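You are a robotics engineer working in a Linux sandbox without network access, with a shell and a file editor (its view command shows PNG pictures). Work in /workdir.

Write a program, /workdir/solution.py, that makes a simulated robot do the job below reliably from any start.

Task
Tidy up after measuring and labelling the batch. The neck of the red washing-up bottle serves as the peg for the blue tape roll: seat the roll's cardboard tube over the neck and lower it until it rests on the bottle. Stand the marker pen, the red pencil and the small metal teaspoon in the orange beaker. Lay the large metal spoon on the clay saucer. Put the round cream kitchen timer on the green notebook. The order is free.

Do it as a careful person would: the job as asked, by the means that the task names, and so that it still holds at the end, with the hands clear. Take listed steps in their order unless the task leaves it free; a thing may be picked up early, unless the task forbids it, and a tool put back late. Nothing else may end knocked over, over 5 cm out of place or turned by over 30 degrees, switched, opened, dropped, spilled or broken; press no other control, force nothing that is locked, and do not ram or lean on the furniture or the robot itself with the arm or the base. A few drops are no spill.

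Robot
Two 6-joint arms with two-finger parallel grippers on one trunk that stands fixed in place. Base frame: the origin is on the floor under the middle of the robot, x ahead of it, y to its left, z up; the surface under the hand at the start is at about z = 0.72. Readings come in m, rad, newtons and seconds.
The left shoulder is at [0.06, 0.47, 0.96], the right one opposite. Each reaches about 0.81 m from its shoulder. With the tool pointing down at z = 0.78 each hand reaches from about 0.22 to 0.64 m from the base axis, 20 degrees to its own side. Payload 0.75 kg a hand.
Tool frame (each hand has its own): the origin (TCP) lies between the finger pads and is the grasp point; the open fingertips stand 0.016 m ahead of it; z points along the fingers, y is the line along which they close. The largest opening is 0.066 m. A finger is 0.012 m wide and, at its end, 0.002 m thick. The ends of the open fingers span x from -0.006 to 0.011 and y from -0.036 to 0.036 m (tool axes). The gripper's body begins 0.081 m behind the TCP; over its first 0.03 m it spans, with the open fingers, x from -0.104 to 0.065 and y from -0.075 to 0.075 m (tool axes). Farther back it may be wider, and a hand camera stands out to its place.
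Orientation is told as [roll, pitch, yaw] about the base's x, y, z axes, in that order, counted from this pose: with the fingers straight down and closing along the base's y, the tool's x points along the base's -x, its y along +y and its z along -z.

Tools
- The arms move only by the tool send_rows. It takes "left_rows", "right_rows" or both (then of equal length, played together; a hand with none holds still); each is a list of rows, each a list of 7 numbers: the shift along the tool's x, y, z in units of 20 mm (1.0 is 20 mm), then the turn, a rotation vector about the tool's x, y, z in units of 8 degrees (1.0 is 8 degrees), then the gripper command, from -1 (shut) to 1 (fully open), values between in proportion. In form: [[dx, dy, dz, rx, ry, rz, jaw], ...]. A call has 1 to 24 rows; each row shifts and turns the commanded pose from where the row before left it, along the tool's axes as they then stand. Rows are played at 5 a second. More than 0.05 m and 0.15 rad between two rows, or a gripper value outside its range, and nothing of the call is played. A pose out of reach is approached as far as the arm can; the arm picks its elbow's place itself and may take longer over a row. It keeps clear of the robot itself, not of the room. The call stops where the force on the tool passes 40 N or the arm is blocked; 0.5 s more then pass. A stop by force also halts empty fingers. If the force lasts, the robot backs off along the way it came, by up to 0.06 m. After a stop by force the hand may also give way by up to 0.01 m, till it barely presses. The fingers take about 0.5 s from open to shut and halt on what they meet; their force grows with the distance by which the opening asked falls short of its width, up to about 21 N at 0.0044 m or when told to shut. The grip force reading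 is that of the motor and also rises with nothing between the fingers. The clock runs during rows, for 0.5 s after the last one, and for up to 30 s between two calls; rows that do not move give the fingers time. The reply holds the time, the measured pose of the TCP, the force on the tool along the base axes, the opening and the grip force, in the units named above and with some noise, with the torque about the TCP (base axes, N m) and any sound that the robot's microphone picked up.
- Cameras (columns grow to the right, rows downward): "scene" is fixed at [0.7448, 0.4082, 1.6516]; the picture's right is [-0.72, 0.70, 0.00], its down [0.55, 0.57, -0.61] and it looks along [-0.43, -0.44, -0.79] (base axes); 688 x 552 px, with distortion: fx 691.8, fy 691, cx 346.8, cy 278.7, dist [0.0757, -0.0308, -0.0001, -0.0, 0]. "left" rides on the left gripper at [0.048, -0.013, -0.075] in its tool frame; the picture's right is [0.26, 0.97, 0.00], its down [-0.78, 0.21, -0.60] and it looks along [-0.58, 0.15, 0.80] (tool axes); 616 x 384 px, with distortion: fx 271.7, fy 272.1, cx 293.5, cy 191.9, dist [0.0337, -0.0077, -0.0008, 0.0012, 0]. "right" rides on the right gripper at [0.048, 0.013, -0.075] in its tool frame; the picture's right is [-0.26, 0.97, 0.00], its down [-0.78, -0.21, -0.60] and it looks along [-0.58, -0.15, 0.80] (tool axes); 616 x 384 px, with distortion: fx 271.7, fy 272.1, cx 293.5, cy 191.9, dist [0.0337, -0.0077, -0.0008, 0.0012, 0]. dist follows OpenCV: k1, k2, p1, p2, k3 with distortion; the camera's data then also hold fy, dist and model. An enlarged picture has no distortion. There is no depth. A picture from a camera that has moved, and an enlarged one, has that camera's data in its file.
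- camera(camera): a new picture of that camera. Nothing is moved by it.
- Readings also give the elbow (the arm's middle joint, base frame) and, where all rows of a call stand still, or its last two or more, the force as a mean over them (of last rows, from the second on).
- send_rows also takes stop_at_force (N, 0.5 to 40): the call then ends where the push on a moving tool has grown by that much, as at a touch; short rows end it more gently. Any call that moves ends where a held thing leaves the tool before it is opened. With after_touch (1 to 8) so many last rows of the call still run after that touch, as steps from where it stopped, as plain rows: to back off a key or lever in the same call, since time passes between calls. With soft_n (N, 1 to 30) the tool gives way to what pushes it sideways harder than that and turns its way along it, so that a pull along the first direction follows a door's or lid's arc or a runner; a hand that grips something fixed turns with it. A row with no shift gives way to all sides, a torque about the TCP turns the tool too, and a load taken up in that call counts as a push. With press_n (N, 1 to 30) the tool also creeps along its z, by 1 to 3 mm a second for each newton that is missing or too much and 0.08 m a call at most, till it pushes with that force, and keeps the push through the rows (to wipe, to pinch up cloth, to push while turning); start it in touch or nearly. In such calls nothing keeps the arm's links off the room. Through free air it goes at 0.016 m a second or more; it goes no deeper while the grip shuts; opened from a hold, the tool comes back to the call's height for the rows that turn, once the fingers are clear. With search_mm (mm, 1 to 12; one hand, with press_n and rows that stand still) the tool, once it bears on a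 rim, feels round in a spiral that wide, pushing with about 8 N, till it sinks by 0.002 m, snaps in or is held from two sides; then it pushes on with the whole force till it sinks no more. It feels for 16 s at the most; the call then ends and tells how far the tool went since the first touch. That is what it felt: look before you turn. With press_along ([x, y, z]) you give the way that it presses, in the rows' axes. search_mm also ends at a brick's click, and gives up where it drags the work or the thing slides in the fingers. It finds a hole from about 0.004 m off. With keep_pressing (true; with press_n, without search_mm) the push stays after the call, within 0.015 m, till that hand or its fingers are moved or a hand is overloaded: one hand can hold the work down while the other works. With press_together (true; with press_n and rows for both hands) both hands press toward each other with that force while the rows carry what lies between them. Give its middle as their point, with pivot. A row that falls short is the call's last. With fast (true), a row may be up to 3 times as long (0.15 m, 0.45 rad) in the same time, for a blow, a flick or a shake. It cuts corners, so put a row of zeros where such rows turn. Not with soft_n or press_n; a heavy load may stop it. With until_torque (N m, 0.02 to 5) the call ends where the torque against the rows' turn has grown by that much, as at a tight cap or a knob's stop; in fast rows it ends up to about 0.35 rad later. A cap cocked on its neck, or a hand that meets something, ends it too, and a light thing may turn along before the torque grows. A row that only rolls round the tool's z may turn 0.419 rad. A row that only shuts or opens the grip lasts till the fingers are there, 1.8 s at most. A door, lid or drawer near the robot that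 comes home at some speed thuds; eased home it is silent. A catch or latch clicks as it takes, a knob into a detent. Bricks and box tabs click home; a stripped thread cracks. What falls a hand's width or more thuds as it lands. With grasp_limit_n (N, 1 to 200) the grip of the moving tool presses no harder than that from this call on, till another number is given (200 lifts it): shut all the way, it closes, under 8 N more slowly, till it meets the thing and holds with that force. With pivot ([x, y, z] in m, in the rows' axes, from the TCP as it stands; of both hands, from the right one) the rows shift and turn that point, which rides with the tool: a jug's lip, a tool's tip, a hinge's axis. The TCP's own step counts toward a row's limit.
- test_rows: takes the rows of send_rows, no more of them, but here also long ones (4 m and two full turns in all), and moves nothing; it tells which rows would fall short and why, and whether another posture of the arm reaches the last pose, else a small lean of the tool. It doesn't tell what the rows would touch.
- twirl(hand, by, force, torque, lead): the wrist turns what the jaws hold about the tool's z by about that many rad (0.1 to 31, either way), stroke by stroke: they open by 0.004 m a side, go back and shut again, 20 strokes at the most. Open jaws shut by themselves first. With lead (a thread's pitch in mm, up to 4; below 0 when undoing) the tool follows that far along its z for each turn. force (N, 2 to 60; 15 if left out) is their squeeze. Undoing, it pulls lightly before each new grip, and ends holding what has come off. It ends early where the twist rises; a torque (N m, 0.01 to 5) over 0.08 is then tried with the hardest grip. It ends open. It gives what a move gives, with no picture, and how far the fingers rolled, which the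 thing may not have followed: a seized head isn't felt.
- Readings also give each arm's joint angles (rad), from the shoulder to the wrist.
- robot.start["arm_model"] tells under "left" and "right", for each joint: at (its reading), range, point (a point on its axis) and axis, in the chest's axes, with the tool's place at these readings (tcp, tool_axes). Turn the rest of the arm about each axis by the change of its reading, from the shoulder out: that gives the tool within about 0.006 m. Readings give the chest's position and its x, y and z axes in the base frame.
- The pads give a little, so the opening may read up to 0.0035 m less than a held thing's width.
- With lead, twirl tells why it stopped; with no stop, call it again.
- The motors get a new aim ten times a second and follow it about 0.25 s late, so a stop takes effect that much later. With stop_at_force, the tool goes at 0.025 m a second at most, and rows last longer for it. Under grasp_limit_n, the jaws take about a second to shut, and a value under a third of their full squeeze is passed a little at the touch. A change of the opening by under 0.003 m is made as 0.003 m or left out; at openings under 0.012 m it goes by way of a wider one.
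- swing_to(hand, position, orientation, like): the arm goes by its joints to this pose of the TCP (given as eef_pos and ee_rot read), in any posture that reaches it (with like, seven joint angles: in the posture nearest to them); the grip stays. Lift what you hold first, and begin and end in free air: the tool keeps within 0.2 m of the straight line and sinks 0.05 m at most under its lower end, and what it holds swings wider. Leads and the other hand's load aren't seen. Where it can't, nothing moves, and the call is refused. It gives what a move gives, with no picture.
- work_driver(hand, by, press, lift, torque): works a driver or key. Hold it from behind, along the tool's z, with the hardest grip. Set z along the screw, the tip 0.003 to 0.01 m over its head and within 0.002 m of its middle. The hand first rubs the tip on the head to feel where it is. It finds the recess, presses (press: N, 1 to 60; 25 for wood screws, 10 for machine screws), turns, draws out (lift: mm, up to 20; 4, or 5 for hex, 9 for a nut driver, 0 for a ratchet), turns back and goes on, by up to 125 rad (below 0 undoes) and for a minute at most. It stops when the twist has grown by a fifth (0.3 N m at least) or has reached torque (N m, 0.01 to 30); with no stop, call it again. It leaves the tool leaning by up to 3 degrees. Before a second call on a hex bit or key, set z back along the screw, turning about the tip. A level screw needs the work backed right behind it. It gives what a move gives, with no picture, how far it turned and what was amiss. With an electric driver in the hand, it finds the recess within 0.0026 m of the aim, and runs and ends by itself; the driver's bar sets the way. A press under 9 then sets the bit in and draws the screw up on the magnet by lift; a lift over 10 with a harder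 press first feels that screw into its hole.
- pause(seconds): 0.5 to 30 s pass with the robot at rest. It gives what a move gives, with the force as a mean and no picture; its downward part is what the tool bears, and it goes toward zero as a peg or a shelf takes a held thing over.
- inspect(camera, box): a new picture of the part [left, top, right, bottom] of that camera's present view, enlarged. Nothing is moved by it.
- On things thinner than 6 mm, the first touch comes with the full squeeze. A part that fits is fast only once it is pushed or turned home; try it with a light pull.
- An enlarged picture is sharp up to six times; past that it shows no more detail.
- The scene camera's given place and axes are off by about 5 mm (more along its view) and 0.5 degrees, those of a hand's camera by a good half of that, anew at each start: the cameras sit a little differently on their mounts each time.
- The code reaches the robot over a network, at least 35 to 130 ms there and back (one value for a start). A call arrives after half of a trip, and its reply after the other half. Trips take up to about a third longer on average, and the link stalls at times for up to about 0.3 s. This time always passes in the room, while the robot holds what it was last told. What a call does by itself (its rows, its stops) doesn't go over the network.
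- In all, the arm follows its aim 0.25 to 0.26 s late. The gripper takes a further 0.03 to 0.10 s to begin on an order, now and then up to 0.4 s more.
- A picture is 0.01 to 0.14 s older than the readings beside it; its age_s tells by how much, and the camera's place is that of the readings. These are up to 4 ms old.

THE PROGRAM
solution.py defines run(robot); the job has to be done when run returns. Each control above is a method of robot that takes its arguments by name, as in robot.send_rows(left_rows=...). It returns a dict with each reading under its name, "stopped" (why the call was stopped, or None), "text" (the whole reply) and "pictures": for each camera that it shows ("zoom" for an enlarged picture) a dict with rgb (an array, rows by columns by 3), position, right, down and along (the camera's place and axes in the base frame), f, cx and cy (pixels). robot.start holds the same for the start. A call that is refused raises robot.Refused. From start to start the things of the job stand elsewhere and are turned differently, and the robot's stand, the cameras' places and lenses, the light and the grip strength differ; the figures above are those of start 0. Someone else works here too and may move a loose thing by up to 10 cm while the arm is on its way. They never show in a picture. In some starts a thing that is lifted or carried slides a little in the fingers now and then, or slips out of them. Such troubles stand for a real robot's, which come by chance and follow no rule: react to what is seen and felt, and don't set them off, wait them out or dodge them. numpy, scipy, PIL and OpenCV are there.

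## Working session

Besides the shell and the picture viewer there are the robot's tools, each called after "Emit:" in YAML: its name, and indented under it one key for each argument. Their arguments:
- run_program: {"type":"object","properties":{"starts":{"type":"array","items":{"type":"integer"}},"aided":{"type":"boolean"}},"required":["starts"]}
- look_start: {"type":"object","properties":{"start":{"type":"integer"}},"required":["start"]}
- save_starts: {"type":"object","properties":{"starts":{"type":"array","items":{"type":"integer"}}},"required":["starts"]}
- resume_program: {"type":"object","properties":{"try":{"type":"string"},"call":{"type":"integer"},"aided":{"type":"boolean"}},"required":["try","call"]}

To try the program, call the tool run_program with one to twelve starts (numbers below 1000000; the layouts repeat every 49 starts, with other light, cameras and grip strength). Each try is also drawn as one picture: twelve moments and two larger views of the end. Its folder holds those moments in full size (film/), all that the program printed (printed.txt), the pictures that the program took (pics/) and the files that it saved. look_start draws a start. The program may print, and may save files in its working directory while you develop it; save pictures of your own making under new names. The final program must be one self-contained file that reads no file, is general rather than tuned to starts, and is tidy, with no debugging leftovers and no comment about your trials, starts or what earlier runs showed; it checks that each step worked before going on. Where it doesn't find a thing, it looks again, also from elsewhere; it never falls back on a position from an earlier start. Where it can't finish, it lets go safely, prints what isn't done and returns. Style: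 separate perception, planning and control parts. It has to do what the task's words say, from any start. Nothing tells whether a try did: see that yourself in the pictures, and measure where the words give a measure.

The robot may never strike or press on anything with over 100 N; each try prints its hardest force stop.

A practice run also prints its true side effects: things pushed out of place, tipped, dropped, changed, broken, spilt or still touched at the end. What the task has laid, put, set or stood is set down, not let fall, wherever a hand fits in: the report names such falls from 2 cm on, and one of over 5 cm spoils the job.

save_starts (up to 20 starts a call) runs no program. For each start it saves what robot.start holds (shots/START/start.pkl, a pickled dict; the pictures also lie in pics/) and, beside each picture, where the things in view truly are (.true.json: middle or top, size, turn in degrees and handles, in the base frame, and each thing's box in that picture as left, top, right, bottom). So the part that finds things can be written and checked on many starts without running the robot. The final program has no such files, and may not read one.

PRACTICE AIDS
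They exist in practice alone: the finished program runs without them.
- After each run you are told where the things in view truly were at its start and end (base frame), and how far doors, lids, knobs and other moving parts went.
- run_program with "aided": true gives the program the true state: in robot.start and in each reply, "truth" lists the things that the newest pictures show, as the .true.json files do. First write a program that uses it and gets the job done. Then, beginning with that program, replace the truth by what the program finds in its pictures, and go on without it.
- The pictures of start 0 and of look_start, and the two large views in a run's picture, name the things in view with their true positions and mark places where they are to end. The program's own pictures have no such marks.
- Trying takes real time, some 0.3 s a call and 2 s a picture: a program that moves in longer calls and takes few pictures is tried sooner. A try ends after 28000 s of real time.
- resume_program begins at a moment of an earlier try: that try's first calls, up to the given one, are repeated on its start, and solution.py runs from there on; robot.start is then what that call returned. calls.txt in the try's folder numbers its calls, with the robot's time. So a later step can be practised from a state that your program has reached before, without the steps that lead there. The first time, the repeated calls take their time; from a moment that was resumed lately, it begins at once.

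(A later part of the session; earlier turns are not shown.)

```bash
cd /workdir && cat src/p0_head.py src/p2_view.py
```

```text
"""Tidy the table: tape roll on the bottle, pens and teaspoon in the beaker, spoon on the saucer, timer on the notebook."""
from contextlib import contextmanager
from copy import copy
from dataclasses import dataclass, field, replace
from itertools import product

import cv2
import numpy as np
from scipy.optimize import least_squares
from scipy.sparse.csgraph import dijkstra
from scipy.spatial.transform import Rotation

TABLE = 0.72
SIDES = ("left", "right")
EX, EY, UP = np.eye(3)
DOWN = np.diag([-1.0, 1.0, -1.0])


class Trouble(Exception):
    """A step did not work out; the job looks again and retries."""


class Impasse(Trouble):
    """A chore cannot be done as things stand; the job goes on with the others first."""


@contextmanager
def tolerated(kind=Trouble):
    """Tell of such a trouble and go on."""
    try:
        yield
    except kind as trouble:
        print(trouble)


# ======================================================================================
# Geometry
# ======================================================================================

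def turn(axis, angle):
    """Rotation matrices about the x (0), y (1) or z (2) axis for any array of angles."""
    angle = np.asarray(angle, float)
    i, j = (axis + 1) % 3, (axis + 2) % 3
    R = np.zeros(angle.shape + (3, 3))
    R[..., axis, axis] = 1
    R[..., i, i] = R[..., j, j] = np.cos(angle)
    R[..., j, i] = np.sin(angle)
    R[..., i, j] = -np.sin(angle)
    return R


def from_rotvec(v):
    return Rotation.from_rotvec(v).as_matrix()


def to_rotvec(R):
    return Rotation.from_matrix(R).as_rotvec()


def wrap(angle):
    return (angle + np.pi) % (2 * np.pi) - np.pi


def norm(v):
    return np.linalg.norm(v, axis=-1)


def unit(v):
    return v / np.maximum(norm(v), 1e-12)[..., None]


def bearing(v):
    return np.arctan2(v[..., 1], v[..., 0])


def pose(R, p):
    """Homogeneous 4 x 4 poses from rotations and positions (broadcast)."""
    R, p = np.asarray(R, float), np.asarray(p, float)
    T = np.zeros(np.broadcast_shapes(R.shape[:-2], p.shape[:-1]) + (4, 4))
    T[..., :3, :3], T[..., :3, 3], T[..., 3, 3] = R, p, 1
    return T


def shift(p):
    return pose(np.eye(3), p)


def inverse(T):
    Rt = np.swapaxes(T[..., :3, :3], -1, -2)
    return pose(Rt, -(Rt @ T[..., :3, 3:])[..., 0])


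def apply(T, points):
    """Points (n, 3) carried by poses (..., 4, 4), giving (..., n, 3)."""
    return points @ np.swapaxes(T[..., :3, :3], -1, -2) + T[..., None, :3, 3]


def nudged(T, twist):
    """The pose turned about its own origin and shifted, both along the base axes."""
    return pose(from_rotvec(twist[:3]) @ T[:3, :3], T[:3, 3] + twist[3:])


def twist_between(A, B):
    """The twist that nudges pose A into pose B."""
    spin = to_rotvec(B[..., :3, :3] @ np.swapaxes(A[..., :3, :3], -1, -2))
    return np.concatenate([spin, B[..., :3, 3] - A[..., :3, 3]], -1)


def tool_axes(heading, lean, spin=0.0):
    """Tool axes that lean from straight down toward a heading, spun about the fingers."""
    return turn(2, heading) @ turn(1, -np.asarray(lean, float)) @ DOWN @ turn(2, spin)


def combinations(*values):
    """Every combination of the given values, as one flat array for each of them."""
    return [g.ravel() for g in np.meshgrid(*values, indexing="ij")]


def level_vector(length, angle):
    return np.stack(np.broadcast_arrays(length * np.cos(angle), length * np.sin(angle), 0.0), -1)


def circle(count):
    return level_vector(1.0, np.linspace(0, 2 * np.pi, count, endpoint=False))


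def prism(at, low, high, radius, hole=0.0, half=(0.0, 0.0), yaw=0.0, skin=0.0):
    """An upright solid: a rectangle grown by a radius, hollow out to the radius of its hole, with a skin all round."""
    return [at[0], at[1], yaw, half[0], half[1], radius, hole or -1.0, skin, low, high]


def as_prisms(balls):
    return [prism((x, y), z, z, 0.0, skin=radius) for x, y, z, radius in balls]


def shrunk(prisms, by):
    return [[*solid[:7], solid[7] - by, *solid[8:]] for solid in prisms]


def carried(T, balls):
    """Balls (x, y, z, radius) carried by poses (..., 4, 4)."""
    centres = apply(T, balls[:, :3])
    return np.concatenate([centres, np.broadcast_to(balls[:, 3:], centres.shape[:-1] + (1,))], -1)


def distance_to(prisms, points):
    """Signed distance from points (..., 3) to the nearest prism, up to 0.12 m."""
    nearest = np.full(points.shape[:-1], 0.12, np.float32)
    x, y, z = (np.ascontiguousarray(points[..., k], np.float32) for k in range(3))
    first, last = np.array([[v.min(initial=9), v.max(initial=-9)] for v in (x, y, z)]).T
    for px, py, yaw, half_x, half_y, radius, hole, skin, low, high in np.float32(prisms):
        beside = np.maximum(first - [px, py, high], [px, py, low] - last) - skin
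        if max(beside[:2].max() - radius - half_x - half_y, beside[2]) > 0.12:
            continue
        dx, dy = x - px, y - py
        if half_x or half_y:
            c, s = np.cos(yaw), np.sin(yaw)
            dx, dy = np.maximum(np.abs(c * dx + s * dy) - half_x, 0), np.maximum(np.abs(c * dy - s * dx) - half_y, 0)
        out = np.sqrt(dx * dx + dy * dy)
        side, up = np.maximum(out - radius, hole - out), np.maximum(low - z, z - high)
        outside = np.sqrt(np.maximum(side, 0) ** 2 + np.maximum(up, 0) ** 2)
        np.minimum(nearest, outside + np.minimum(np.maximum(side, up), 0) - skin, out=nearest)
    return nearest


def corners_of(prisms):
    """Points round the top and bottom edges of prisms."""
    points, ring = [], circle(24)
    for x, y, yaw, half_x, half_y, radius, _, skin, low, high in prisms:
        edge = (ring * (radius + skin) + np.sign(ring + 1e-9) * [half_x, half_y, 0]) @ turn(2, yaw).T
        points += [edge + [x, y, low - skin], edge + [x, y, high + skin]]
    return np.vstack(points)


def placed(prisms, T):
    """Prisms given in a thing's own frame, with the thing at pose T."""
    prisms = np.array(prisms, float)
    centres = apply(T, np.c_[prisms[:, :2], prisms[:, 8:].mean(1)])
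    prisms[:, 8:] += (centres[:, 2] - prisms[:, 8:].mean(1))[:, None]
    prisms[:, :2], prisms[:, 2] = centres[:, :2], prisms[:, 2] + bearing(T[:3, 0])
    return prisms.tolist()


# ======================================================================================
# Perception: cameras
# ======================================================================================

def told_pose(picture):
    """A camera's pose as its picture reports it."""
    axes = np.array([picture["right"], picture["down"], picture["along"]], float).T
    return pose(Rotation.from_matrix(axes).as_matrix(), picture["position"])


def meet_plane(T, rays, z):
    """Where rays, given in the frame of a camera with pose T, meet a level plane."""
    d = rays @ T[:3, :3].T
    return T[:3, 3] + d * ((z - T[2, 3]) / np.minimum(d[..., 2], -1e-3))[..., None]


class View:
    """A picture with its lens, the best known pose of its camera and how far out (cm) each pixel sees."""

    TONES = np.int16(1000 * np.log(np.arange(256) + 12))
    any_colour = False      # whether an edge counts whatever colours meet at it

    def __init__(self, picture, T):
        self.rgb, self.T = picture["rgb"], T
        self.focal = np.array([picture["f"], picture.get("fy", picture["f"])])
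        self.centre = np.array([picture["cx"], picture["cy"]])
        self.lens = np.array(picture.get("dist", np.zeros(5)), float)
        self.size = np.array(self.rgb.shape[1::-1])
        self.tones = cv2.GaussianBlur(self.TONES[self.rgb], (0, 0), 0.7)
        self.range = ((self.rgb[..., 0] > 0) | ("dist" in picture)) * np.uint8(255)

    @property
    def eye(self):
        return self.T[:3, 3]

    def project(self, points):
        """Pixels of points in the base frame; what is behind or far beside the camera lands outside."""
        x, y, z = np.float32(self.T[:3, :3].T) @ (np.float32(points).reshape(-1, 3) - np.float32(self.eye)).T
        ahead = z > 0.3 * np.sqrt(x * x + y * y)
        z[~ahead] = 1
        x, y = x / z, y / z
        if self.lens.any():
            k1, k2, p1, p2 = self.lens[:4].tolist()
            r2 = np.minimum(x * x + y * y, 3)
            gain = 1 + r2 * (k1 + k2 * r2) + 2 * p1 * y + 2 * p2 * x
            x, y = x * gain + p2 * r2, y * gain + p1 * r2
        pixels = np.stack([v * float(f) + float(c) for v, f, c in zip((x, y), self.focal, self.centre)], -1)
        pixels[~ahead] = -1e3
        return pixels.reshape(points.shape[:-1] + (2,))

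    def rays(self, pixels):
        """Unit directions in the base frame through pixels (n, 2)."""
        flat = cv2.undistortPoints(((pixels - self.centre) / self.focal)[:, None], np.eye(3), self.lens)[:, 0]
        return unit(np.c_[flat, np.ones(len(flat))]) @ self.T[:3, :3].T

    def hide(self, balls):
        """Mask what these balls (x, y, z, radius) cover."""
        offset = balls[:, :3] - self.eye
        apart = norm(offset) > balls[:, 3] + 0.01
        spread = np.arcsin(balls[apart, 3] / norm(offset[apart])) + 4 / self.focal[0]
        columns, rows = np.meshgrid(*(np.arange(2, n, 4) for n in self.size))
        rays = np.float32(self.rays(np.c_[columns.ravel(), rows.ravel()]))
        free = np.ones(len(rays), np.uint8)
        for direction, limit in zip(np.float32(unit(offset[apart])), np.float32(np.cos(spread))):
            free &= rays @ direction < limit
        self.range *= cv2.resize(free.reshape(rows.shape), tuple(self.size), interpolation=cv2.INTER_NEAREST)

    def cover(self, points):
        """The pixels within the outline of a convex solid, given by its outer points."""
        pixels, cover = self.project(points), np.zeros(self.range.shape, np.uint8)
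        if (pixels[:, 0] > -999).all():
            cv2.fillConvexPoly(cover, cv2.convexHull(np.int32(pixels)), 1)
        return cover

    def blocked_by(self, solids):
        """This view without what lies in or behind some solids."""
        view = copy(self)
        view.range = self.range.copy()
        for points in solids:
            cover = self.cover(points)
            left, top, width, height = cv2.boundingRect(cover)
            part = np.s_[top:top + height, left:left + width]
            nearest = np.uint8(100 * norm(points[:, :2] - self.eye[:2]).min())
            np.minimum(view.range[part], nearest, out=view.range[part], where=cover[part] > 0)
        return view

    def colour_blind(self):
        view = copy(self)
        view.any_colour = True
        return view

    def since(self, earlier):
        """This scene view less an earlier one, so that only what has changed has edges."""
        view, scale, size = self.colour_blind(), self.focal / earlier.focal, tuple(self.size)
        warp = np.c_[np.diag(scale), self.centre - earlier.centre * scale]
        view.tones = self.tones - cv2.warpAffine(earlier.tones, warp, size)
        view.range = self.range * (cv2.warpAffine(earlier.range, warp, size, flags=cv2.INTER_NEAREST) > 0)
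        return view

    def sample(self, image, points):
        """An image of this view read at points (..., 3), and whether each point can be seen."""
        shape = points.shape[:-1]
        pixels = self.project(points).reshape(-1, 2)
        padded = np.pad(pixels, ((0, -len(pixels) % 1024), (0, 0))).reshape(-1, 1024, 2)
        values = cv2.remap(image, padded, None, cv2.INTER_LINEAR, borderMode=cv2.BORDER_REPLICATE)
        limit = cv2.remap(self.range, padded, None, cv2.INTER_NEAREST).ravel()[:len(pixels)].reshape(shape)
        values = values.reshape((-1,) + image.shape[2:])[:len(pixels)]
        out = np.hypot(points[..., 0] - float(self.eye[0]), points[..., 1] - float(self.eye[1]))
        return values.reshape(shape + image.shape[2:]), 100 * out < limit

    def tones_at(self, points):
        """The logarithms of red, green and blue at points, and whether each point can be seen."""
        tones, seen = self.sample(self.tones, points)
        return tones * np.float32(0.001), seen

    def sees(self, points):
        return self.sample(self.range, points)[1]


def stitched(pictures):
    """One picture from overlapping enlarged parts of a camera's view, brought to one scale and one exposure."""
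    focal = pictures[0]["f"]
    scales = [focal / p["f"] for p in pictures]
    centres = [np.multiply([p["cx"], p["cy"]], s) for p, s in zip(pictures, scales)]
    centre = np.max(centres, axis=0)
    size = np.max([centre - c + np.multiply(p["rgb"].shape[1::-1], s) for p, c, s in zip(pictures, centres, scales)], 0)
    canvas = np.zeros((int(size[1]), int(size[0]), 3), np.float32)
    for picture, own_centre, scale in zip(pictures, centres, scales):
        part = cv2.warpAffine(np.maximum(picture["rgb"], 1), np.c_[np.eye(2) * scale, centre - own_centre],
                              canvas.shape[1::-1], np.zeros(canvas.shape, np.uint8), cv2.INTER_LINEAR, cv2.BORDER_TRANSPARENT)
        covered = part[..., 0] > 0
        shared = covered & (canvas[..., 0] > 0)
        gain = canvas[shared].mean(0) / part[shared].mean(0) if shared.sum() > 500 else 1.0
        canvas[covered] = part[covered] * gain
    canvas *= 255 / max(np.percentile(canvas[::8, ::8], 99.9), 255)
    return dict(pictures[0], rgb=np.uint8(np.ceil(np.minimum(canvas, 255, out=canvas), out=canvas)), cx=centre[0], cy=centre[1])


def raster(low, high, step, z=TABLE):
    """Points (rows, columns, 3) on a level plane."""
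    x, y = np.meshgrid(*(np.arange(a, b, step) for a, b in zip(low, high)), indexing="ij")
    return np.dstack([x, y, np.full(x.shape, z)])


def blur(image, seen, sigma):
    """Gaussian mean over the pixels that are seen."""
    mask = seen.astype(np.float32)
    share = np.maximum(cv2.GaussianBlur(mask, (0, 0), sigma), 1e-3)
    if image.ndim == 3:
        mask, share = mask[..., None], share[..., None]
    return cv2.GaussianBlur(image.astype(np.float32) * mask, (0, 0), sigma) / share


def changes(view, earlier, points):
    """At which points a scene view differs from an earlier one by more than a soft shadow, and which of them both show."""
    feet = meet_plane(view.T, apply(inverse(view.T), points), TABLE)[:, :2]
    low = feet.min(0) - 0.012
    plane = raster(low, feet.max(0) + 0.012, 0.001)
    now, then = (cv2.GaussianBlur(tones, (0, 0), 1) - cv2.GaussianBlur(tones, (0, 0), 3)
                 for tones in (each.tones_at(plane)[0] for each in (view, earlier)))
    apart, together = (cv2.GaussianBlur(power.sum(2), (0, 0), 2) for power in ((now - then) ** 2, now ** 2 + then ** 2))
    return (apart > 0.45 * together + 0.002)[tuple(np.int32((feet - low) / 0.001).T)], view.sees(points) & earlier.sees(points)


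# ======================================================================================
# Perception: where the hands truly are
# ======================================================================================

class GrainMap:
    """The table's wood grain as the scene camera sees it. Hand pictures are matched against it."""

    HALF, STEP = 16, 0.001

    def __init__(self, view):
        self.camera = view.T.copy()
        self.points = raster((0.14, -0.7), (0.84, 0.5), self.STEP)
        colour, seen = view.sample(view.rgb, self.points)
        self.seen = seen & (self.points[..., 0] > 0.19) & self.woody(colour)
        self.grain = self.texture(colour, self.seen)
        self.rays = apply(inverse(self.camera), self.points)

    @staticmethod
    def woody(colour):
        colour = colour.astype(np.float32)
        wood = (colour.max(2) > 45) & (colour[..., 0] >= colour[..., 1] - 8) & (colour[..., 0] > colour[..., 2] + 3)
        return cv2.erode(wood.astype(np.uint8), np.ones((3, 3), np.uint8)) > 0

    @staticmethod
    def texture(colour, seen):
        level = np.log(colour[..., 1].astype(np.float32) + colour[..., 2] + 20)
        detail = blur(level, seen, 1.0) - blur(level, seen, 3.5)
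        return (detail / np.sqrt(blur(detail ** 2, seen, 6) + 1e-5) * seen).astype(np.float32)

    def match(self, view, scene, reach):
        """Rays of the hand's camera and of the scene camera to patches of grain that both show."""
        points = meet_plane(scene, self.rays, TABLE)
        colour, seen = view.sample(view.rgb, points)
        height = view.eye[2] - TABLE
        seen &= self.woody(colour) & (norm(points[..., :2] - view.eye[:2]) < max(2.0 * height, 0.25))
        grain, half, span = self.texture(colour, seen), self.HALF, self.HALF + reach
        usable = cv2.blur((seen & self.seen).astype(np.float32), (2 * half, 2 * half)) > 0.72
        spots = np.argwhere(usable[span:-span:8, span:-span:8]) * 8 + span
        own, other = [], []
        for i, j in spots[::len(spots) // 500 + 1]:
            fit = cv2.matchTemplate(self.grain[i - span:i + span + 1, j - span:j + span + 1],
                                    grain[i - half:i + half + 1, j - half:j + half + 1], cv2.TM_CCOEFF_NORMED)
            a, b = np.unravel_index(fit.argmax(), fit.shape)
            if fit[a, b] > 0.45 and 0 < min(a, b) and max(a, b) < 2 * reach:
                peak = [a - reach + summit(fit[a - 1:a + 2, b]), b - reach + summit(fit[a, b - 1:b + 2]), 0]
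                own.append(points[i, j])
                other.append(self.points[i, j] + np.multiply(peak, self.STEP))
        return (apply(inverse(view.T), np.reshape(own, (-1, 3))), apply(inverse(self.camera), np.reshape(other, (-1, 3))))

    def leave_out(self, points):
        """Do not match where a thing with these outer points covers the table."""
        cells = (meet_plane(self.camera, apply(inverse(self.camera), points), TABLE) - self.points[0, 0]) / self.STEP
        cover = cv2.fillConvexPoly(np.zeros(self.seen.shape, np.uint8), cv2.convexHull(np.ascontiguousarray(cells[:, [1, 0]], np.int32)), 1)
        self.seen &= cv2.dilate(cover, np.ones((9, 9), np.uint8)) == 0
        self.grain *= self.seen

    def register(self, view, scene, doubt, least):
        """Matched rays, if the least number agree on one pose of the hand's camera. Doubt is its error in m."""
        view, start, twist, doubt = copy(view), view.T, np.zeros(6), max(doubt, 0.004)
        spread = np.r_[[doubt * 2.5] * 3, [doubt * 0.6] * 3]
        chance = np.random.default_rng(0)
        for reach in [r for r in (40, 24) if doubt > r / 4000] + [12, 5, 4]:
            own, other = self.match(view, scene, reach)
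            if len(own) < 12:
                return None
            goal = meet_plane(scene, other, TABLE)

            def misses(x):
                return (meet_plane(nudged(start, x), own, TABLE) - goal)[:, :2] / 0.0005

            if reach > 10:
                miss = misses(twist)
                slope = np.stack([misses(twist + d) - miss for d in np.diag(spread) * 0.01], -1) * 100
                picks = chance.integers(len(own), size=(300, 3))
                A = slope[picks].reshape(-1, 6, 6)
                At = np.swapaxes(A, 1, 2)
                steps = -np.linalg.solve(At @ A + np.eye(6), At @ miss[picks].reshape(-1, 6, 1))[..., 0]
                agree = (norm(miss + np.einsum("nij,kj->kni", slope, steps)) < 5).sum(1)
                twist = twist + steps[agree.argmax()] * spread
            twist = least_squares(lambda x: np.r_[misses(x).ravel(), x / spread], twist,
                                  x_scale=spread, loss="cauchy", f_scale=2).x
            view.T = nudged(start, twist)
        good = np.flatnonzero(norm(misses(twist)) < 2)
        if len(good) < max(least, 0.35 * len(own)):
            return None
        good = good[::max(5, len(good) // 60)]
        return own[good], other[good]


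def summit(three):
    """Offset of the top of the parabola through three samples."""
    bend = three[0] + three[2] - 2 * three[1]
    return (three[0] - three[2]) / (2 * bend) if bend < -1e-9 else 0.0


class Calibration:
    """Fits the errors of both arms and of the scene camera to all matched hand pictures at once."""

    SCENE_SPREAD = np.r_[[0.006] * 3, [0.005] * 3]
    ARM_SPREAD = np.r_[0.018, 0.008, 0.008, 0.05, 0.03, 0.045, [0.0035] * 3, [0.005] * 2, [0.0015] * 2,
                       [0.004] * 4, [0.004] * 3, [0.0035] * 3]
    LOOSE = np.r_[[0.0015] * 3, [0.0004] * 3]
    MATCH_NOISE = 0.0007

    def __init__(self, scene, shoulders, mounts):
        self.told_scene, self.shoulders, self.mounts = scene, shoulders, mounts
        self.spread = np.r_[self.SCENE_SPREAD, self.ARM_SPREAD, self.ARM_SPREAD]
        self.errors = np.zeros(len(self.spread))
        self.covariance = np.diag(self.spread ** 2)
        self.sightings = []

    def columns(self, side):
        return 6 + SIDES.index(side) * Kinematics.ERROR_COUNT + np.arange(Kinematics.ERROR_COUNT)

    @property
    def scene(self):
        return nudged(self.told_scene, self.errors[:6])

    def model(self, side):
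        return Kinematics(self.shoulders[side], self.errors[self.columns(side)])

    def camera(self, side, q, change=0.0):
        if side == "scene":
            return self.scene
        model = Kinematics(self.shoulders[side], self.errors[self.columns(side)] + change)
        return model.forward(q) @ nudged(self.mounts[side], model.mount)

    def camera_slope(self, side, q):
        """How the pose of a hand's camera moves (n, 6) with each error of its arm, for postures (n, 6)."""
        T = self.camera(side, q)
        moved = [self.camera(side, q, d) for d in 1e-5 * np.eye(Kinematics.ERROR_COUNT)]
        return np.stack([twist_between(T, M) for M in moved], -1) / 1e-5

    def doubt(self, side, q):
        """How far (m) a hand's camera may be from where it is thought to be, for one posture or many."""
        slope = np.zeros(q.shape[:-1] + (6, len(self.errors)))
        slope[..., self.columns(side)] = self.camera_slope(side, q)
        reach = self.camera(side, q)[..., :3, 3] - self.scene[:3, 3]
        slope[..., 2, 2] = slope[..., 3, 3] = slope[..., 4, 4] = -1
        slope[..., 3, 2], slope[..., 4, 2] = reach[..., 1], -reach[..., 0]
        variance = np.einsum("...ij,jk,...ik->...i", slope, self.covariance, slope)
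        return np.sqrt(variance @ np.r_[[0.25 ** 2] * 3, [1.0] * 3])

    def add(self, side, q, own, other):
        self.sightings.append((side, q, own, other))
        for trusted in (1, 1, 0, 0):
            self.improve(trusted)

    def improve(self, trusted=0):
        """One Gauss-Newton step. Each picture may be slightly off on its own, and stray ones count less."""
        normal, gradient = np.diag(self.spread ** -2.0), self.errors / self.spread ** 2
        for side in SIDES:
            mine = [s for s in self.sightings if s[0] == side]
            if not mine:
                continue
            q = np.array([s[1] for s in mine])
            for n, (T, slope, (_, _, own, other)) in enumerate(zip(self.camera(side, q), self.camera_slope(side, q), mine)):
                here, by_hand = self.footprint(T, own)
                there, by_scene = self.footprint(self.scene, other)
                J = np.zeros((len(here), len(self.errors)))
                J[:, :6], J[:, self.columns(side)] = -by_scene, by_hand @ slope
                loose = by_hand * self.LOOSE
                weight = np.linalg.inv(self.MATCH_NOISE ** 2 * np.eye(len(here)) + loose @ loose.T)
                if n < len(mine) - trusted:
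                    weight /= max(1.0, norm(loose.T @ weight @ (here - there)) / 4) ** 2
                normal += J.T @ weight @ J
                gradient += J.T @ weight @ (here - there)
        self.covariance = np.linalg.inv(normal)
        self.errors = self.errors - self.covariance @ gradient

    @staticmethod
    def footprint(T, rays):
        """Where rays meet the table (flat x, y pairs), and how that moves with the camera's pose."""
        at = [meet_plane(nudged(T, d), rays, TABLE)[:, :2].ravel() for d in np.vstack([np.zeros(6), 1e-6 * np.eye(6)])]
        return at[0], (np.array(at[1:]) - at[0]).T / 1e-6
```

```bash
cd /workdir && cat src/p3_world.py src/p6_ctrl.py
```

```text
# ======================================================================================
# Perception: the state of the table
# ======================================================================================

BYSTANDERS = ("vinegar", "basin")
FAR_SIDE = prism((0.95, 0), TABLE, 0.95, 0.01, half=(0.2, 1.0))


def around(point, reach):
    """Spots on the level of a point, round it."""
    return raster(point[:2] - reach, point[:2] + reach, 0.004, point[2]).reshape(-1, 3)


class World:
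    """Where each thing is thought to be. A doubted one was not seen there at the last look.
    Lists of views begin with one of the scene camera."""

    SURE, LIKELY, POSSIBLE = 0.62, 0.52, 0.42   # fits
    UNCHANGED, SHADED = 0.2, 0.55               # shares of a thing's edges that noise, or shadows, may change

    def __init__(self):
        self.shapes = all_shapes()
        self.things = [name for name in self.shapes if name not in BYSTANDERS]
        self.poses, self.hosts, self.doubted = {}, {}, set()
        self.witnesses = {}     # views that show a thing where it is
        self.last_seen = {}     # the latest scene view that showed it
        self.rests = {}         # the poses, in its host's frame, that it may have come to rest in
        self.suspected = {}     # the hosts of things that seem to have missed them
        self.bad_grasps = {name: [] for name in self.things}    # holds that the hand failed to get
        self.false_alarms = dict.fromkeys(self.shapes, 0)
        self.unexplored = {name for name, shape in self.shapes.items() if shape.height > 0.1}

    def solids(self, name):
        shape, T = self.shapes[name], self.poses[name]
        return placed(shape.solids, T) if T[2, 2] > 0.995 or shape.balls is None else as_prisms(carried(T, shape.balls))

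    def obstacles(self, side, without=()):
        """All that an arm must not touch: also the other arm at rest, and wherever a tall thing may stand unseen."""
        prisms = [FAR_SIDE, prism((0.04, -0.47 if side == "left" else 0.47), 1.0, 1.35, 0.09, half=(0.17, 0))]
        for name in self.unexplored - set(self.poses):
            shape = self.shapes[name]
            low, high = np.array(shape.region)
            prisms.append(prism((low + high) / 2, TABLE, TABLE + shape.height, shape.width, half=(high - low) / 2))
        return prisms + [solid for name in self.poses if name not in without for solid in self.solids(name)]

    def unobscured(self, name, views, host=None):
        """The views without what other things hide. A host that the thing rests on, or is about to, hides nothing of it."""
        open_to = {name, host} | self.doubted.difference(self.hosts)
        solids = [corners_of(self.solids(other)) for other in self.poses if other not in open_to]
        return [view.blocked_by(solids) for view in views]

    def knows(self, name):
        return name in self.poses and name not in self.doubted

    def done(self, chore):
        return self.hosts.get(chore.thing) == chore.host and self.knows(chore.thing)

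    def believe(self, name, T, views):
        """Take the pose that these views show; what rests on the thing goes along."""
        for guest in [guest for guest, host in self.hosts.items() if host == name]:
            self.poses[guest] = T @ inverse(self.poses[name]) @ self.poses[guest]
        self.poses[name], self.last_seen[name] = T, views[0]
        self.witnesses[name] = views[:1] + [view for view in views[1:] if judge(self.shapes[name], [view], T).shown > 0.1][:10]
        self.doubted.discard(name)

    def suppose(self, name, T):
        """A thing has been let go on the table, as yet unseen."""
        self.poses[name], self.witnesses[name] = T, []
        self.hosts.pop(name, None)
        self.doubted.discard(name)

    def suppose_on(self, name, host, rests):
        """A thing has been let go on its host, as yet unseen."""
        self.suppose(name, self.poses[host] @ rests[0])
        self.hosts[name], self.rests[name] = host, rests

    def change(self, name, view, T):
        """The share of the edges of a thing at pose T that look different in a scene view since the thing was last seen."""
        points, shows = astride(view, self.shapes[name].outline, T[None], 0.001)
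        differs, seen = changes(view, self.last_seen[name], points.mean(0)[shows])
        return differs[seen].mean() if seen.sum() >= 8 else 1.0

    def plausible(self, name, views, spots):
        """Thin things are easily mistaken: they are sought only clear of the others, and where the scene has changed.
        Where the scene camera does not see, it takes a hand's camera."""
        shape = self.shapes[name]
        if not shape.thin:
            return spots
        others = [solid for other in self.poses if other != name and self.knows(other) for solid in self.solids(other)]
        points = spots + UP * 0.008
        keep = (distance_to(others, points) > 0.6 * shape.solids[-1][5]) & np.any([view.sees(points) for view in views], 0)
        if name in self.last_seen:
            differs, seen = changes(views[0], self.last_seen[name], points)
            keep &= differs | ~seen
        return spots[keep]

    def track(self, name, views, follow=True):
        """See whether a thing is still in its place. If it is near there instead, follow it or else doubt it."""
        shape, T, views = self.shapes[name], self.poses[name], self.unobscured(name, views)
        change = self.change(name, views[0], T)
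        if change < self.UNCHANGED:
            self.false_alarms[name] += name in self.doubted
        else:
            here, patience = judge(shape, views, T), 0.15 * self.false_alarms[name]
            if here.shown < 0.25:
                return
            other = self.nearby(name, views)
            here = other if displacement(shape, T, other.T) < 0.004 and other.fit > here.fit else here
            moved = other.fit > max(here.fit + 0.12 + patience, self.LIKELY if change > self.SHADED else CLEAR_FIT)
            if moved and follow:
                return self.believe(name, other.T, views)
            if moved or (change > self.SHADED and here.fit < self.POSSIBLE - patience):
                return self.doubted.add(name)
        self.doubted.discard(name)
        if len(views) > 1:
            self.poses[name] = polish(shape, self.witnesses[name] + views, T, level_moves(shape, T), 0.0015).T
            self.witnesses[name] = self.witnesses[name][:12] + views[1:]

    def nearby(self, name, views):
        """The best sighting of a thing that may have slid."""
        shape, T = self.shapes[name], self.poses[name]
        spots = self.plausible(name, views, around(apply(T, shape.hub * EX[None])[0], 0.13))
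        best = strongest([polish(shape, views, T, level_moves(shape, T)), search(shape, views, views, spots)])
        return self.unturned(name, views, best)

    def unturned(self, name, views, sighting):
        """A bulky thing keeps its turn, unless the views speak against that."""
        shape, T = self.shapes[name], self.poses[name]
        slid = polish(shape, views, pose(T[:3, :3], sighting.T[:3, 3]), level_moves(shape, T)[:2])
        return judge(shape, views, slid.T if slid.fit > sighting.fit - 0.06 and not shape.thin else sighting.T)

    def refine(self, name, views):
        """Place a thing exactly by views from several sides. If they do not bear it out, the sighting was false."""
        shape, host = self.shapes[name], self.suspected.pop(name, None)
        views = self.unobscured(name, views, self.hosts.get(name))
        best = search(shape, views, views, around(apply(self.poses[name], shape.hub * EX[None])[0], 0.025))
        if best.fit > (self.SURE if host else self.LIKELY):
            self.believe(name, self.unturned(name, views, best).T, views)
        elif host:
            self.suppose_on(name, host, self.rests[name])
        elif shape.thin:
            del self.poses[name], self.last_seen[name]
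        else:
            self.doubted.add(name)

    def find(self, name, views, least=LIKELY):
        """Search the table for a thing; the first view leads, and if that will not do, all of them."""
        shape, views = self.shapes[name], self.unobscured(name, views)
        spots = self.plausible(name, views, raster(*shape.region, 0.008 if name in BYSTANDERS else 0.004).reshape(-1, 3))
        best = search(shape, views[:1], views, spots)
        if len(views) > 1 and (best.fit < self.SURE or name in BYSTANDERS):
            best = strongest([best, search(shape, views, views, spots)])
        scenery = shape.thin and name in self.last_seen and self.change(name, views[0], best.T) < self.UNCHANGED
        if best.fit > least and not scenery:
            self.hosts.pop(name, None)
            self.believe(name, best.T, views)

    def confirm(self, name, views):
        """See whether a thing rests on its host. In the beaker little of it shows, so it must not lie elsewhere."""
        shape, host = self.shapes[name], self.hosts[name]
        open_views = self.unobscured(name, views, host)
        if host == "beaker":
            self.find(name, views, self.SURE)
            if name not in self.hosts:
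                self.suspected[name] = host
        elif not self.witnesses[name] or self.change(name, open_views[0], self.poses[name]) > self.UNCHANGED:
            best = strongest(polish(shape, open_views, T, level_moves(shape, T), 0.006) for T in self.poses[host] @ self.rests[name])
            if best.fit > self.POSSIBLE:
                self.believe(name, best.T, open_views)
            else:
                self.doubted.add(name)

    def survey(self, views, names):
        """Check these things against views of the whole table, and search for those that are missing."""
        for name in sorted(names, key=lambda name: name in self.hosts):
            if name in self.hosts:
                self.confirm(name, views)
            elif name in self.poses:
                self.track(name, views)
            if self.knows(name):
                self.last_seen[name] = self.unobscured(name, views[:1], self.hosts.get(name))[0]
            else:
                self.find(name, views)
            if name in self.suspected and not self.knows(name):
                self.suppose_on(name, self.suspected.pop(name), self.rests[name])


# ======================================================================================
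# Control
# ======================================================================================

class Arm:
    """Moves one arm by its joints, making up for the play that friction leaves in them."""

    SIGNS = {"left": np.array([-1, 1, 1, -1, 1, -1]), "right": np.ones(6)}
    SLACK = np.array([0.001, 0.001, 0.0012, 0.003, 0.003, 0.005])
    FRICTION = np.array([0.0025, 0.0117, 0.007, 0.0035, 0.004, 0.0035])
    FRICTION_BY_LOAD = np.array([0, 0.0046, 0, 0, 0, 0])
    DROOP_BY_LOAD = np.array([0, 0.0114, 0.0058, 0.0084, 0.004, 0])

    def __init__(self, rig, side):
        self.rig, self.side = rig, side
        self.shoulder = np.array([0.06, 0.47 if side == "left" else -0.47, 0.96])
        self.nominal = self.model = Kinematics(self.shoulder)
        self.aim, self.jaw, self.bias = self.q, 1.0, np.zeros(6)
        self.lag, self.adrift = self.usual_lag(self.q), False

    def reading(self, name):
        return self.rig.reply[f"{self.side}_{name}"]

    @property
    def read_pose(self):
        return pose(Rotation.from_euler("xyz", self.reading("ee_rot")).as_matrix() @ DOWN, self.reading("eef_pos"))

    @property
    def q(self):
        """Joint readings, sharpened by the finer reading of the tool's pose."""
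        q = np.delete(self.reading("joint angles"), 2) * self.SIGNS[self.side]
        weight = np.r_[[1.0] * 3, [4.0] * 3]
        J = self.nominal.jacobian(q) * weight[:, None]
        miss = twist_between(self.nominal.forward(q), self.read_pose) * weight
        return q + np.linalg.solve(J.T @ J + 0.1 * np.eye(6), J.T @ miss)

    @property
    def pose(self):
        return self.model.forward(self.q)

    @property
    def opening(self):
        return self.reading("gripper_width")

    def rows(self, aims):
        T = self.nominal.forward(np.vstack([self.aim, aims]))
        step = inverse(T[:-1]) @ T[1:]
        return np.c_[step[:, :3, 3] / 0.02, to_rotvec(step[:, :3, :3]) / np.radians(8), np.full(len(step), self.jaw)]

    def play(self, aims, **options):
        """Send joint aims, one for each row."""
        for first in range(0, len(aims), 24):
            part = aims[first:first + 24]
            self.rig.call("send_rows", **{f"{self.side}_rows": self.rows(part).tolist()}, **options)
            self.aim = part[-1]
            if self.rig.reply["stopped"]:
                self.aim, self.lag, self.adrift = self.q, self.usual_lag(self.q), True
                raise Trouble(f"the {self.side} arm was stopped: {self.rig.reply['stopped']}")

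    def usual_lag(self, q):
        """Reading minus aim, for joints that last moved backward and forward. The bias is learnt on longer moves."""
        loads = Kinematics.loads(q)
        return self.bias + self.DROOP_BY_LOAD * loads + np.outer([1, -1], self.FRICTION + self.FRICTION_BY_LOAD * np.abs(loads))

    def in_rows(self, start, end):
        """Aims from one to another in even steps, each short enough for a row."""
        for parts in range(1, 100):
            aims = np.linspace(start, end, parts + 1)
            T = self.nominal.forward(aims)
            twists = twist_between(T[:-1], T[1:])
            if max(norm(twists[:, :3]).max() / 0.145, norm(twists[:, 3:]).max() / 0.048, np.abs(aims[1] - start).max() / 0.2) < 1:
                return list(aims[1:])

    def follow(self, path, speed=0.2):
        """Go through postures at a speed (m/s), starting and ending softly."""
        corners = np.vstack([self.q, path])
        along = np.r_[0, np.cumsum(effort(np.diff(corners, axis=0)) + 1e-9)]
        count = int(1.25 * along[-1] / (0.2 * speed)) + 1
        pace = np.minimum(np.minimum(np.arange(count) + 0.5, count - 0.5 - np.arange(count)), 2.5)
        marks = np.cumsum(pace) / pace.sum() * along[-1]
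        aims, reached, way = [self.aim], corners[0].copy(), np.zeros(6)
        for mark in marks:
            q = np.array([np.interp(mark, along, joint) for joint in corners.T])
            moves = np.abs(q - reached) > self.SLACK
            way[moves], reached[moves] = np.sign(q - reached)[moves], q[moves]
            gone = np.clip(mark / 0.1 - 0.5, 0, 1)
            lag = (1 - gone) * self.lag + gone * self.usual_lag(q)
            aims += self.in_rows(aims[-1], np.where(way == 0, aims[-1], reached - np.where(way > 0, lag[1], lag[0])))
        self.play(np.array(aims[1:]))
        surprise = np.where(way == 0, 0, self.q - self.aim - np.where(way > 0, lag[1], lag[0]))
        self.lag = lag + surprise
        self.adrift |= effort(self.lag - self.usual_lag(q)).max() > 0.03
        self.bias += 0.3 * gone * np.clip(surprise, -0.01, 0.01)

    def settle(self, T, within=0.0012, tries=6):
        """Correct the last millimetres toward a pose, asking less with each try. Its position counts more than its turn."""
        weight = np.r_[[0.06] * 3, [1.0] * 3]
        for allowed in within + 0.0003 * np.arange(tries):
            miss = twist_between(self.pose, T) * weight
            if norm(miss[3:]) < allowed and norm(miss[:3]) < 1.5 * allowed:
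                return
            J = self.model.jacobian(self.q) * weight[:, None]
            self.follow([self.q + np.linalg.solve(J.T @ J + 0.04 ** 2 * np.eye(6), J.T @ miss)], 0.05)

    def lower(self, T):
        """Go down to a pose in short steps, or till the load meets something. Tells how far above the pose that is."""
        lag = self.lag
        for q in line(self.model, self.q, T, 0.007):
            self.lag = lag
            self.follow([q], 0.04)
            if self.pose[2, 3] - self.model.forward(q)[2, 3] > 0.0025 and self.reading("contact_force")[2] > 13:
                break
        self.ease_off()
        return max(self.pose[2, 3] - T[2, 3], 0.0)

    def ease_off(self):
        """Stay on whatever the tool has met, but press no more than friction takes up."""
        self.lag = self.usual_lag(self.q)
        self.play(np.array(self.in_rows(self.aim, self.q - np.clip(self.q - self.aim, self.lag[1], self.lag[0]))))

    def retake_aim(self):
        """After the arm was stopped or held back, the robot's aim is not known exactly; a swing on the spot sets it anew."""
        q = self.q
        T = self.nominal.forward(q)
        turned = Rotation.from_matrix(T[:3, :3] @ DOWN).as_euler("xyz")
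        joints = np.insert(q * self.SIGNS[self.side], 2, 0)
        self.rig.call("swing_to", hand=self.side, position=T[:3, 3].tolist(), orientation=turned.tolist(), like=joints.tolist())
        self.aim, self.lag, self.adrift = q, self.usual_lag(q), False

    def set_jaws(self, opening, **options):
        self.jaw = 2 * np.clip(opening / FULL_OPENING, 0, 1) - 1
        self.play(np.array([self.aim] * 2), **options)

    def balls(self):
        """Balls that cover the whole arm as it stands."""
        hand = carried(self.pose, np.vstack(hand_balls(self.side, self.opening)))
        return np.vstack([hand, link_balls(self.model, self.q)])


class Rig:
    """The robot: its arms, its cameras and what is known of their errors."""

    def __init__(self, robot):
        self.robot, self.reply = robot, robot.start
        self.arms = {side: Arm(self, side) for side in SIDES}
        pictures = robot.start["pictures"]
        mounts = {side: inverse(arm.read_pose) @ told_pose(pictures[side]) for side, arm in self.arms.items()}
        shoulders = {side: arm.shoulder for side, arm in self.arms.items()}
        self.calibration = Calibration(told_pose(pictures["scene"]), shoulders, mounts)
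        self.overview = View(pictures["scene"], self.calibration.scene)
        self.lenses = {side: View(pictures[side], mounts[side]) for side in SIDES}
        for side, lens in self.lenses.items():
            lens.hide(np.vstack(hand_balls(side, FULL_OPENING)))
        self.grain, self.cameras = None, []

    def ask(self, name, **arguments):
        try:
            return getattr(self.robot, name)(**arguments)
        except self.robot.Refused as refusal:
            raise Trouble(f"the robot refused {name}: {refusal}") from refusal

    def call(self, name, **arguments):
        self.reply = self.ask(name, **arguments)

    def view(self, picture, side, q=None):
        """A view without the arms. Its camera's pose keeps up with the calibration."""
        view = View(picture, self.calibration.camera(side, q))
        self.cameras.append((view.T, side, q))
        for arm in self.arms.values():
            view.hide(arm.balls())
        return view

    def scene_view(self, points, enlarged=None):
        """An enlarged scene picture round these points, put together from parts where one is too coarse."""
        pixels, size = self.overview.project(points), self.overview.size
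        pixels = np.clip(pixels[pixels[:, 0] > -999], 0, size)
        low, high = pixels.min(0), pixels.max(0)
        part = (size * np.clip(((high - low) / size).max(), 1 / 6, 1 / (enlarged or 1))).astype(int)
        starts = [np.linspace(a, b - s, int(np.ceil((b - a - s) / (s - 8))) + 1) if b - a > s + 1 else [(a + b - s) / 2]
                  for a, b, s in zip(low, high, part)]
        corners = [np.clip(corner, 0, size - part).astype(int) for corner in product(*starts)]
        counts = [((pixels >= c) & (pixels <= c + part)).all(1).sum() for c in corners]
        pictures = [self.ask("inspect", camera="scene", box=np.r_[c, c + part].tolist())["pictures"]["zoom"]
                    for c, count in zip(corners, counts) if count >= 0.1 * max(counts)]
        return self.view(stitched(pictures), "scene")

    def hand_view(self, arm):
        """A picture from a hand. Where it shows enough of the table, it also improves the calibration."""
        view = self.view(self.ask("camera", camera=arm.side)["pictures"][arm.side], arm.side, arm.q)
        scene, doubt = self.calibration.scene, self.calibration.doubt(arm.side, arm.q)
        rays = self.grain.register(view, scene, doubt, 55) or self.grain.register(view, scene, 0.01 + 1.5 * doubt, 90)
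        if rays:
            self.calibration.add(arm.side, arm.q, *rays)
            for each in self.arms.values():
                each.model = self.calibration.model(each.side)
            for T, side, q in self.cameras:
                T[:] = self.calibration.camera(side, q)
        return view
```

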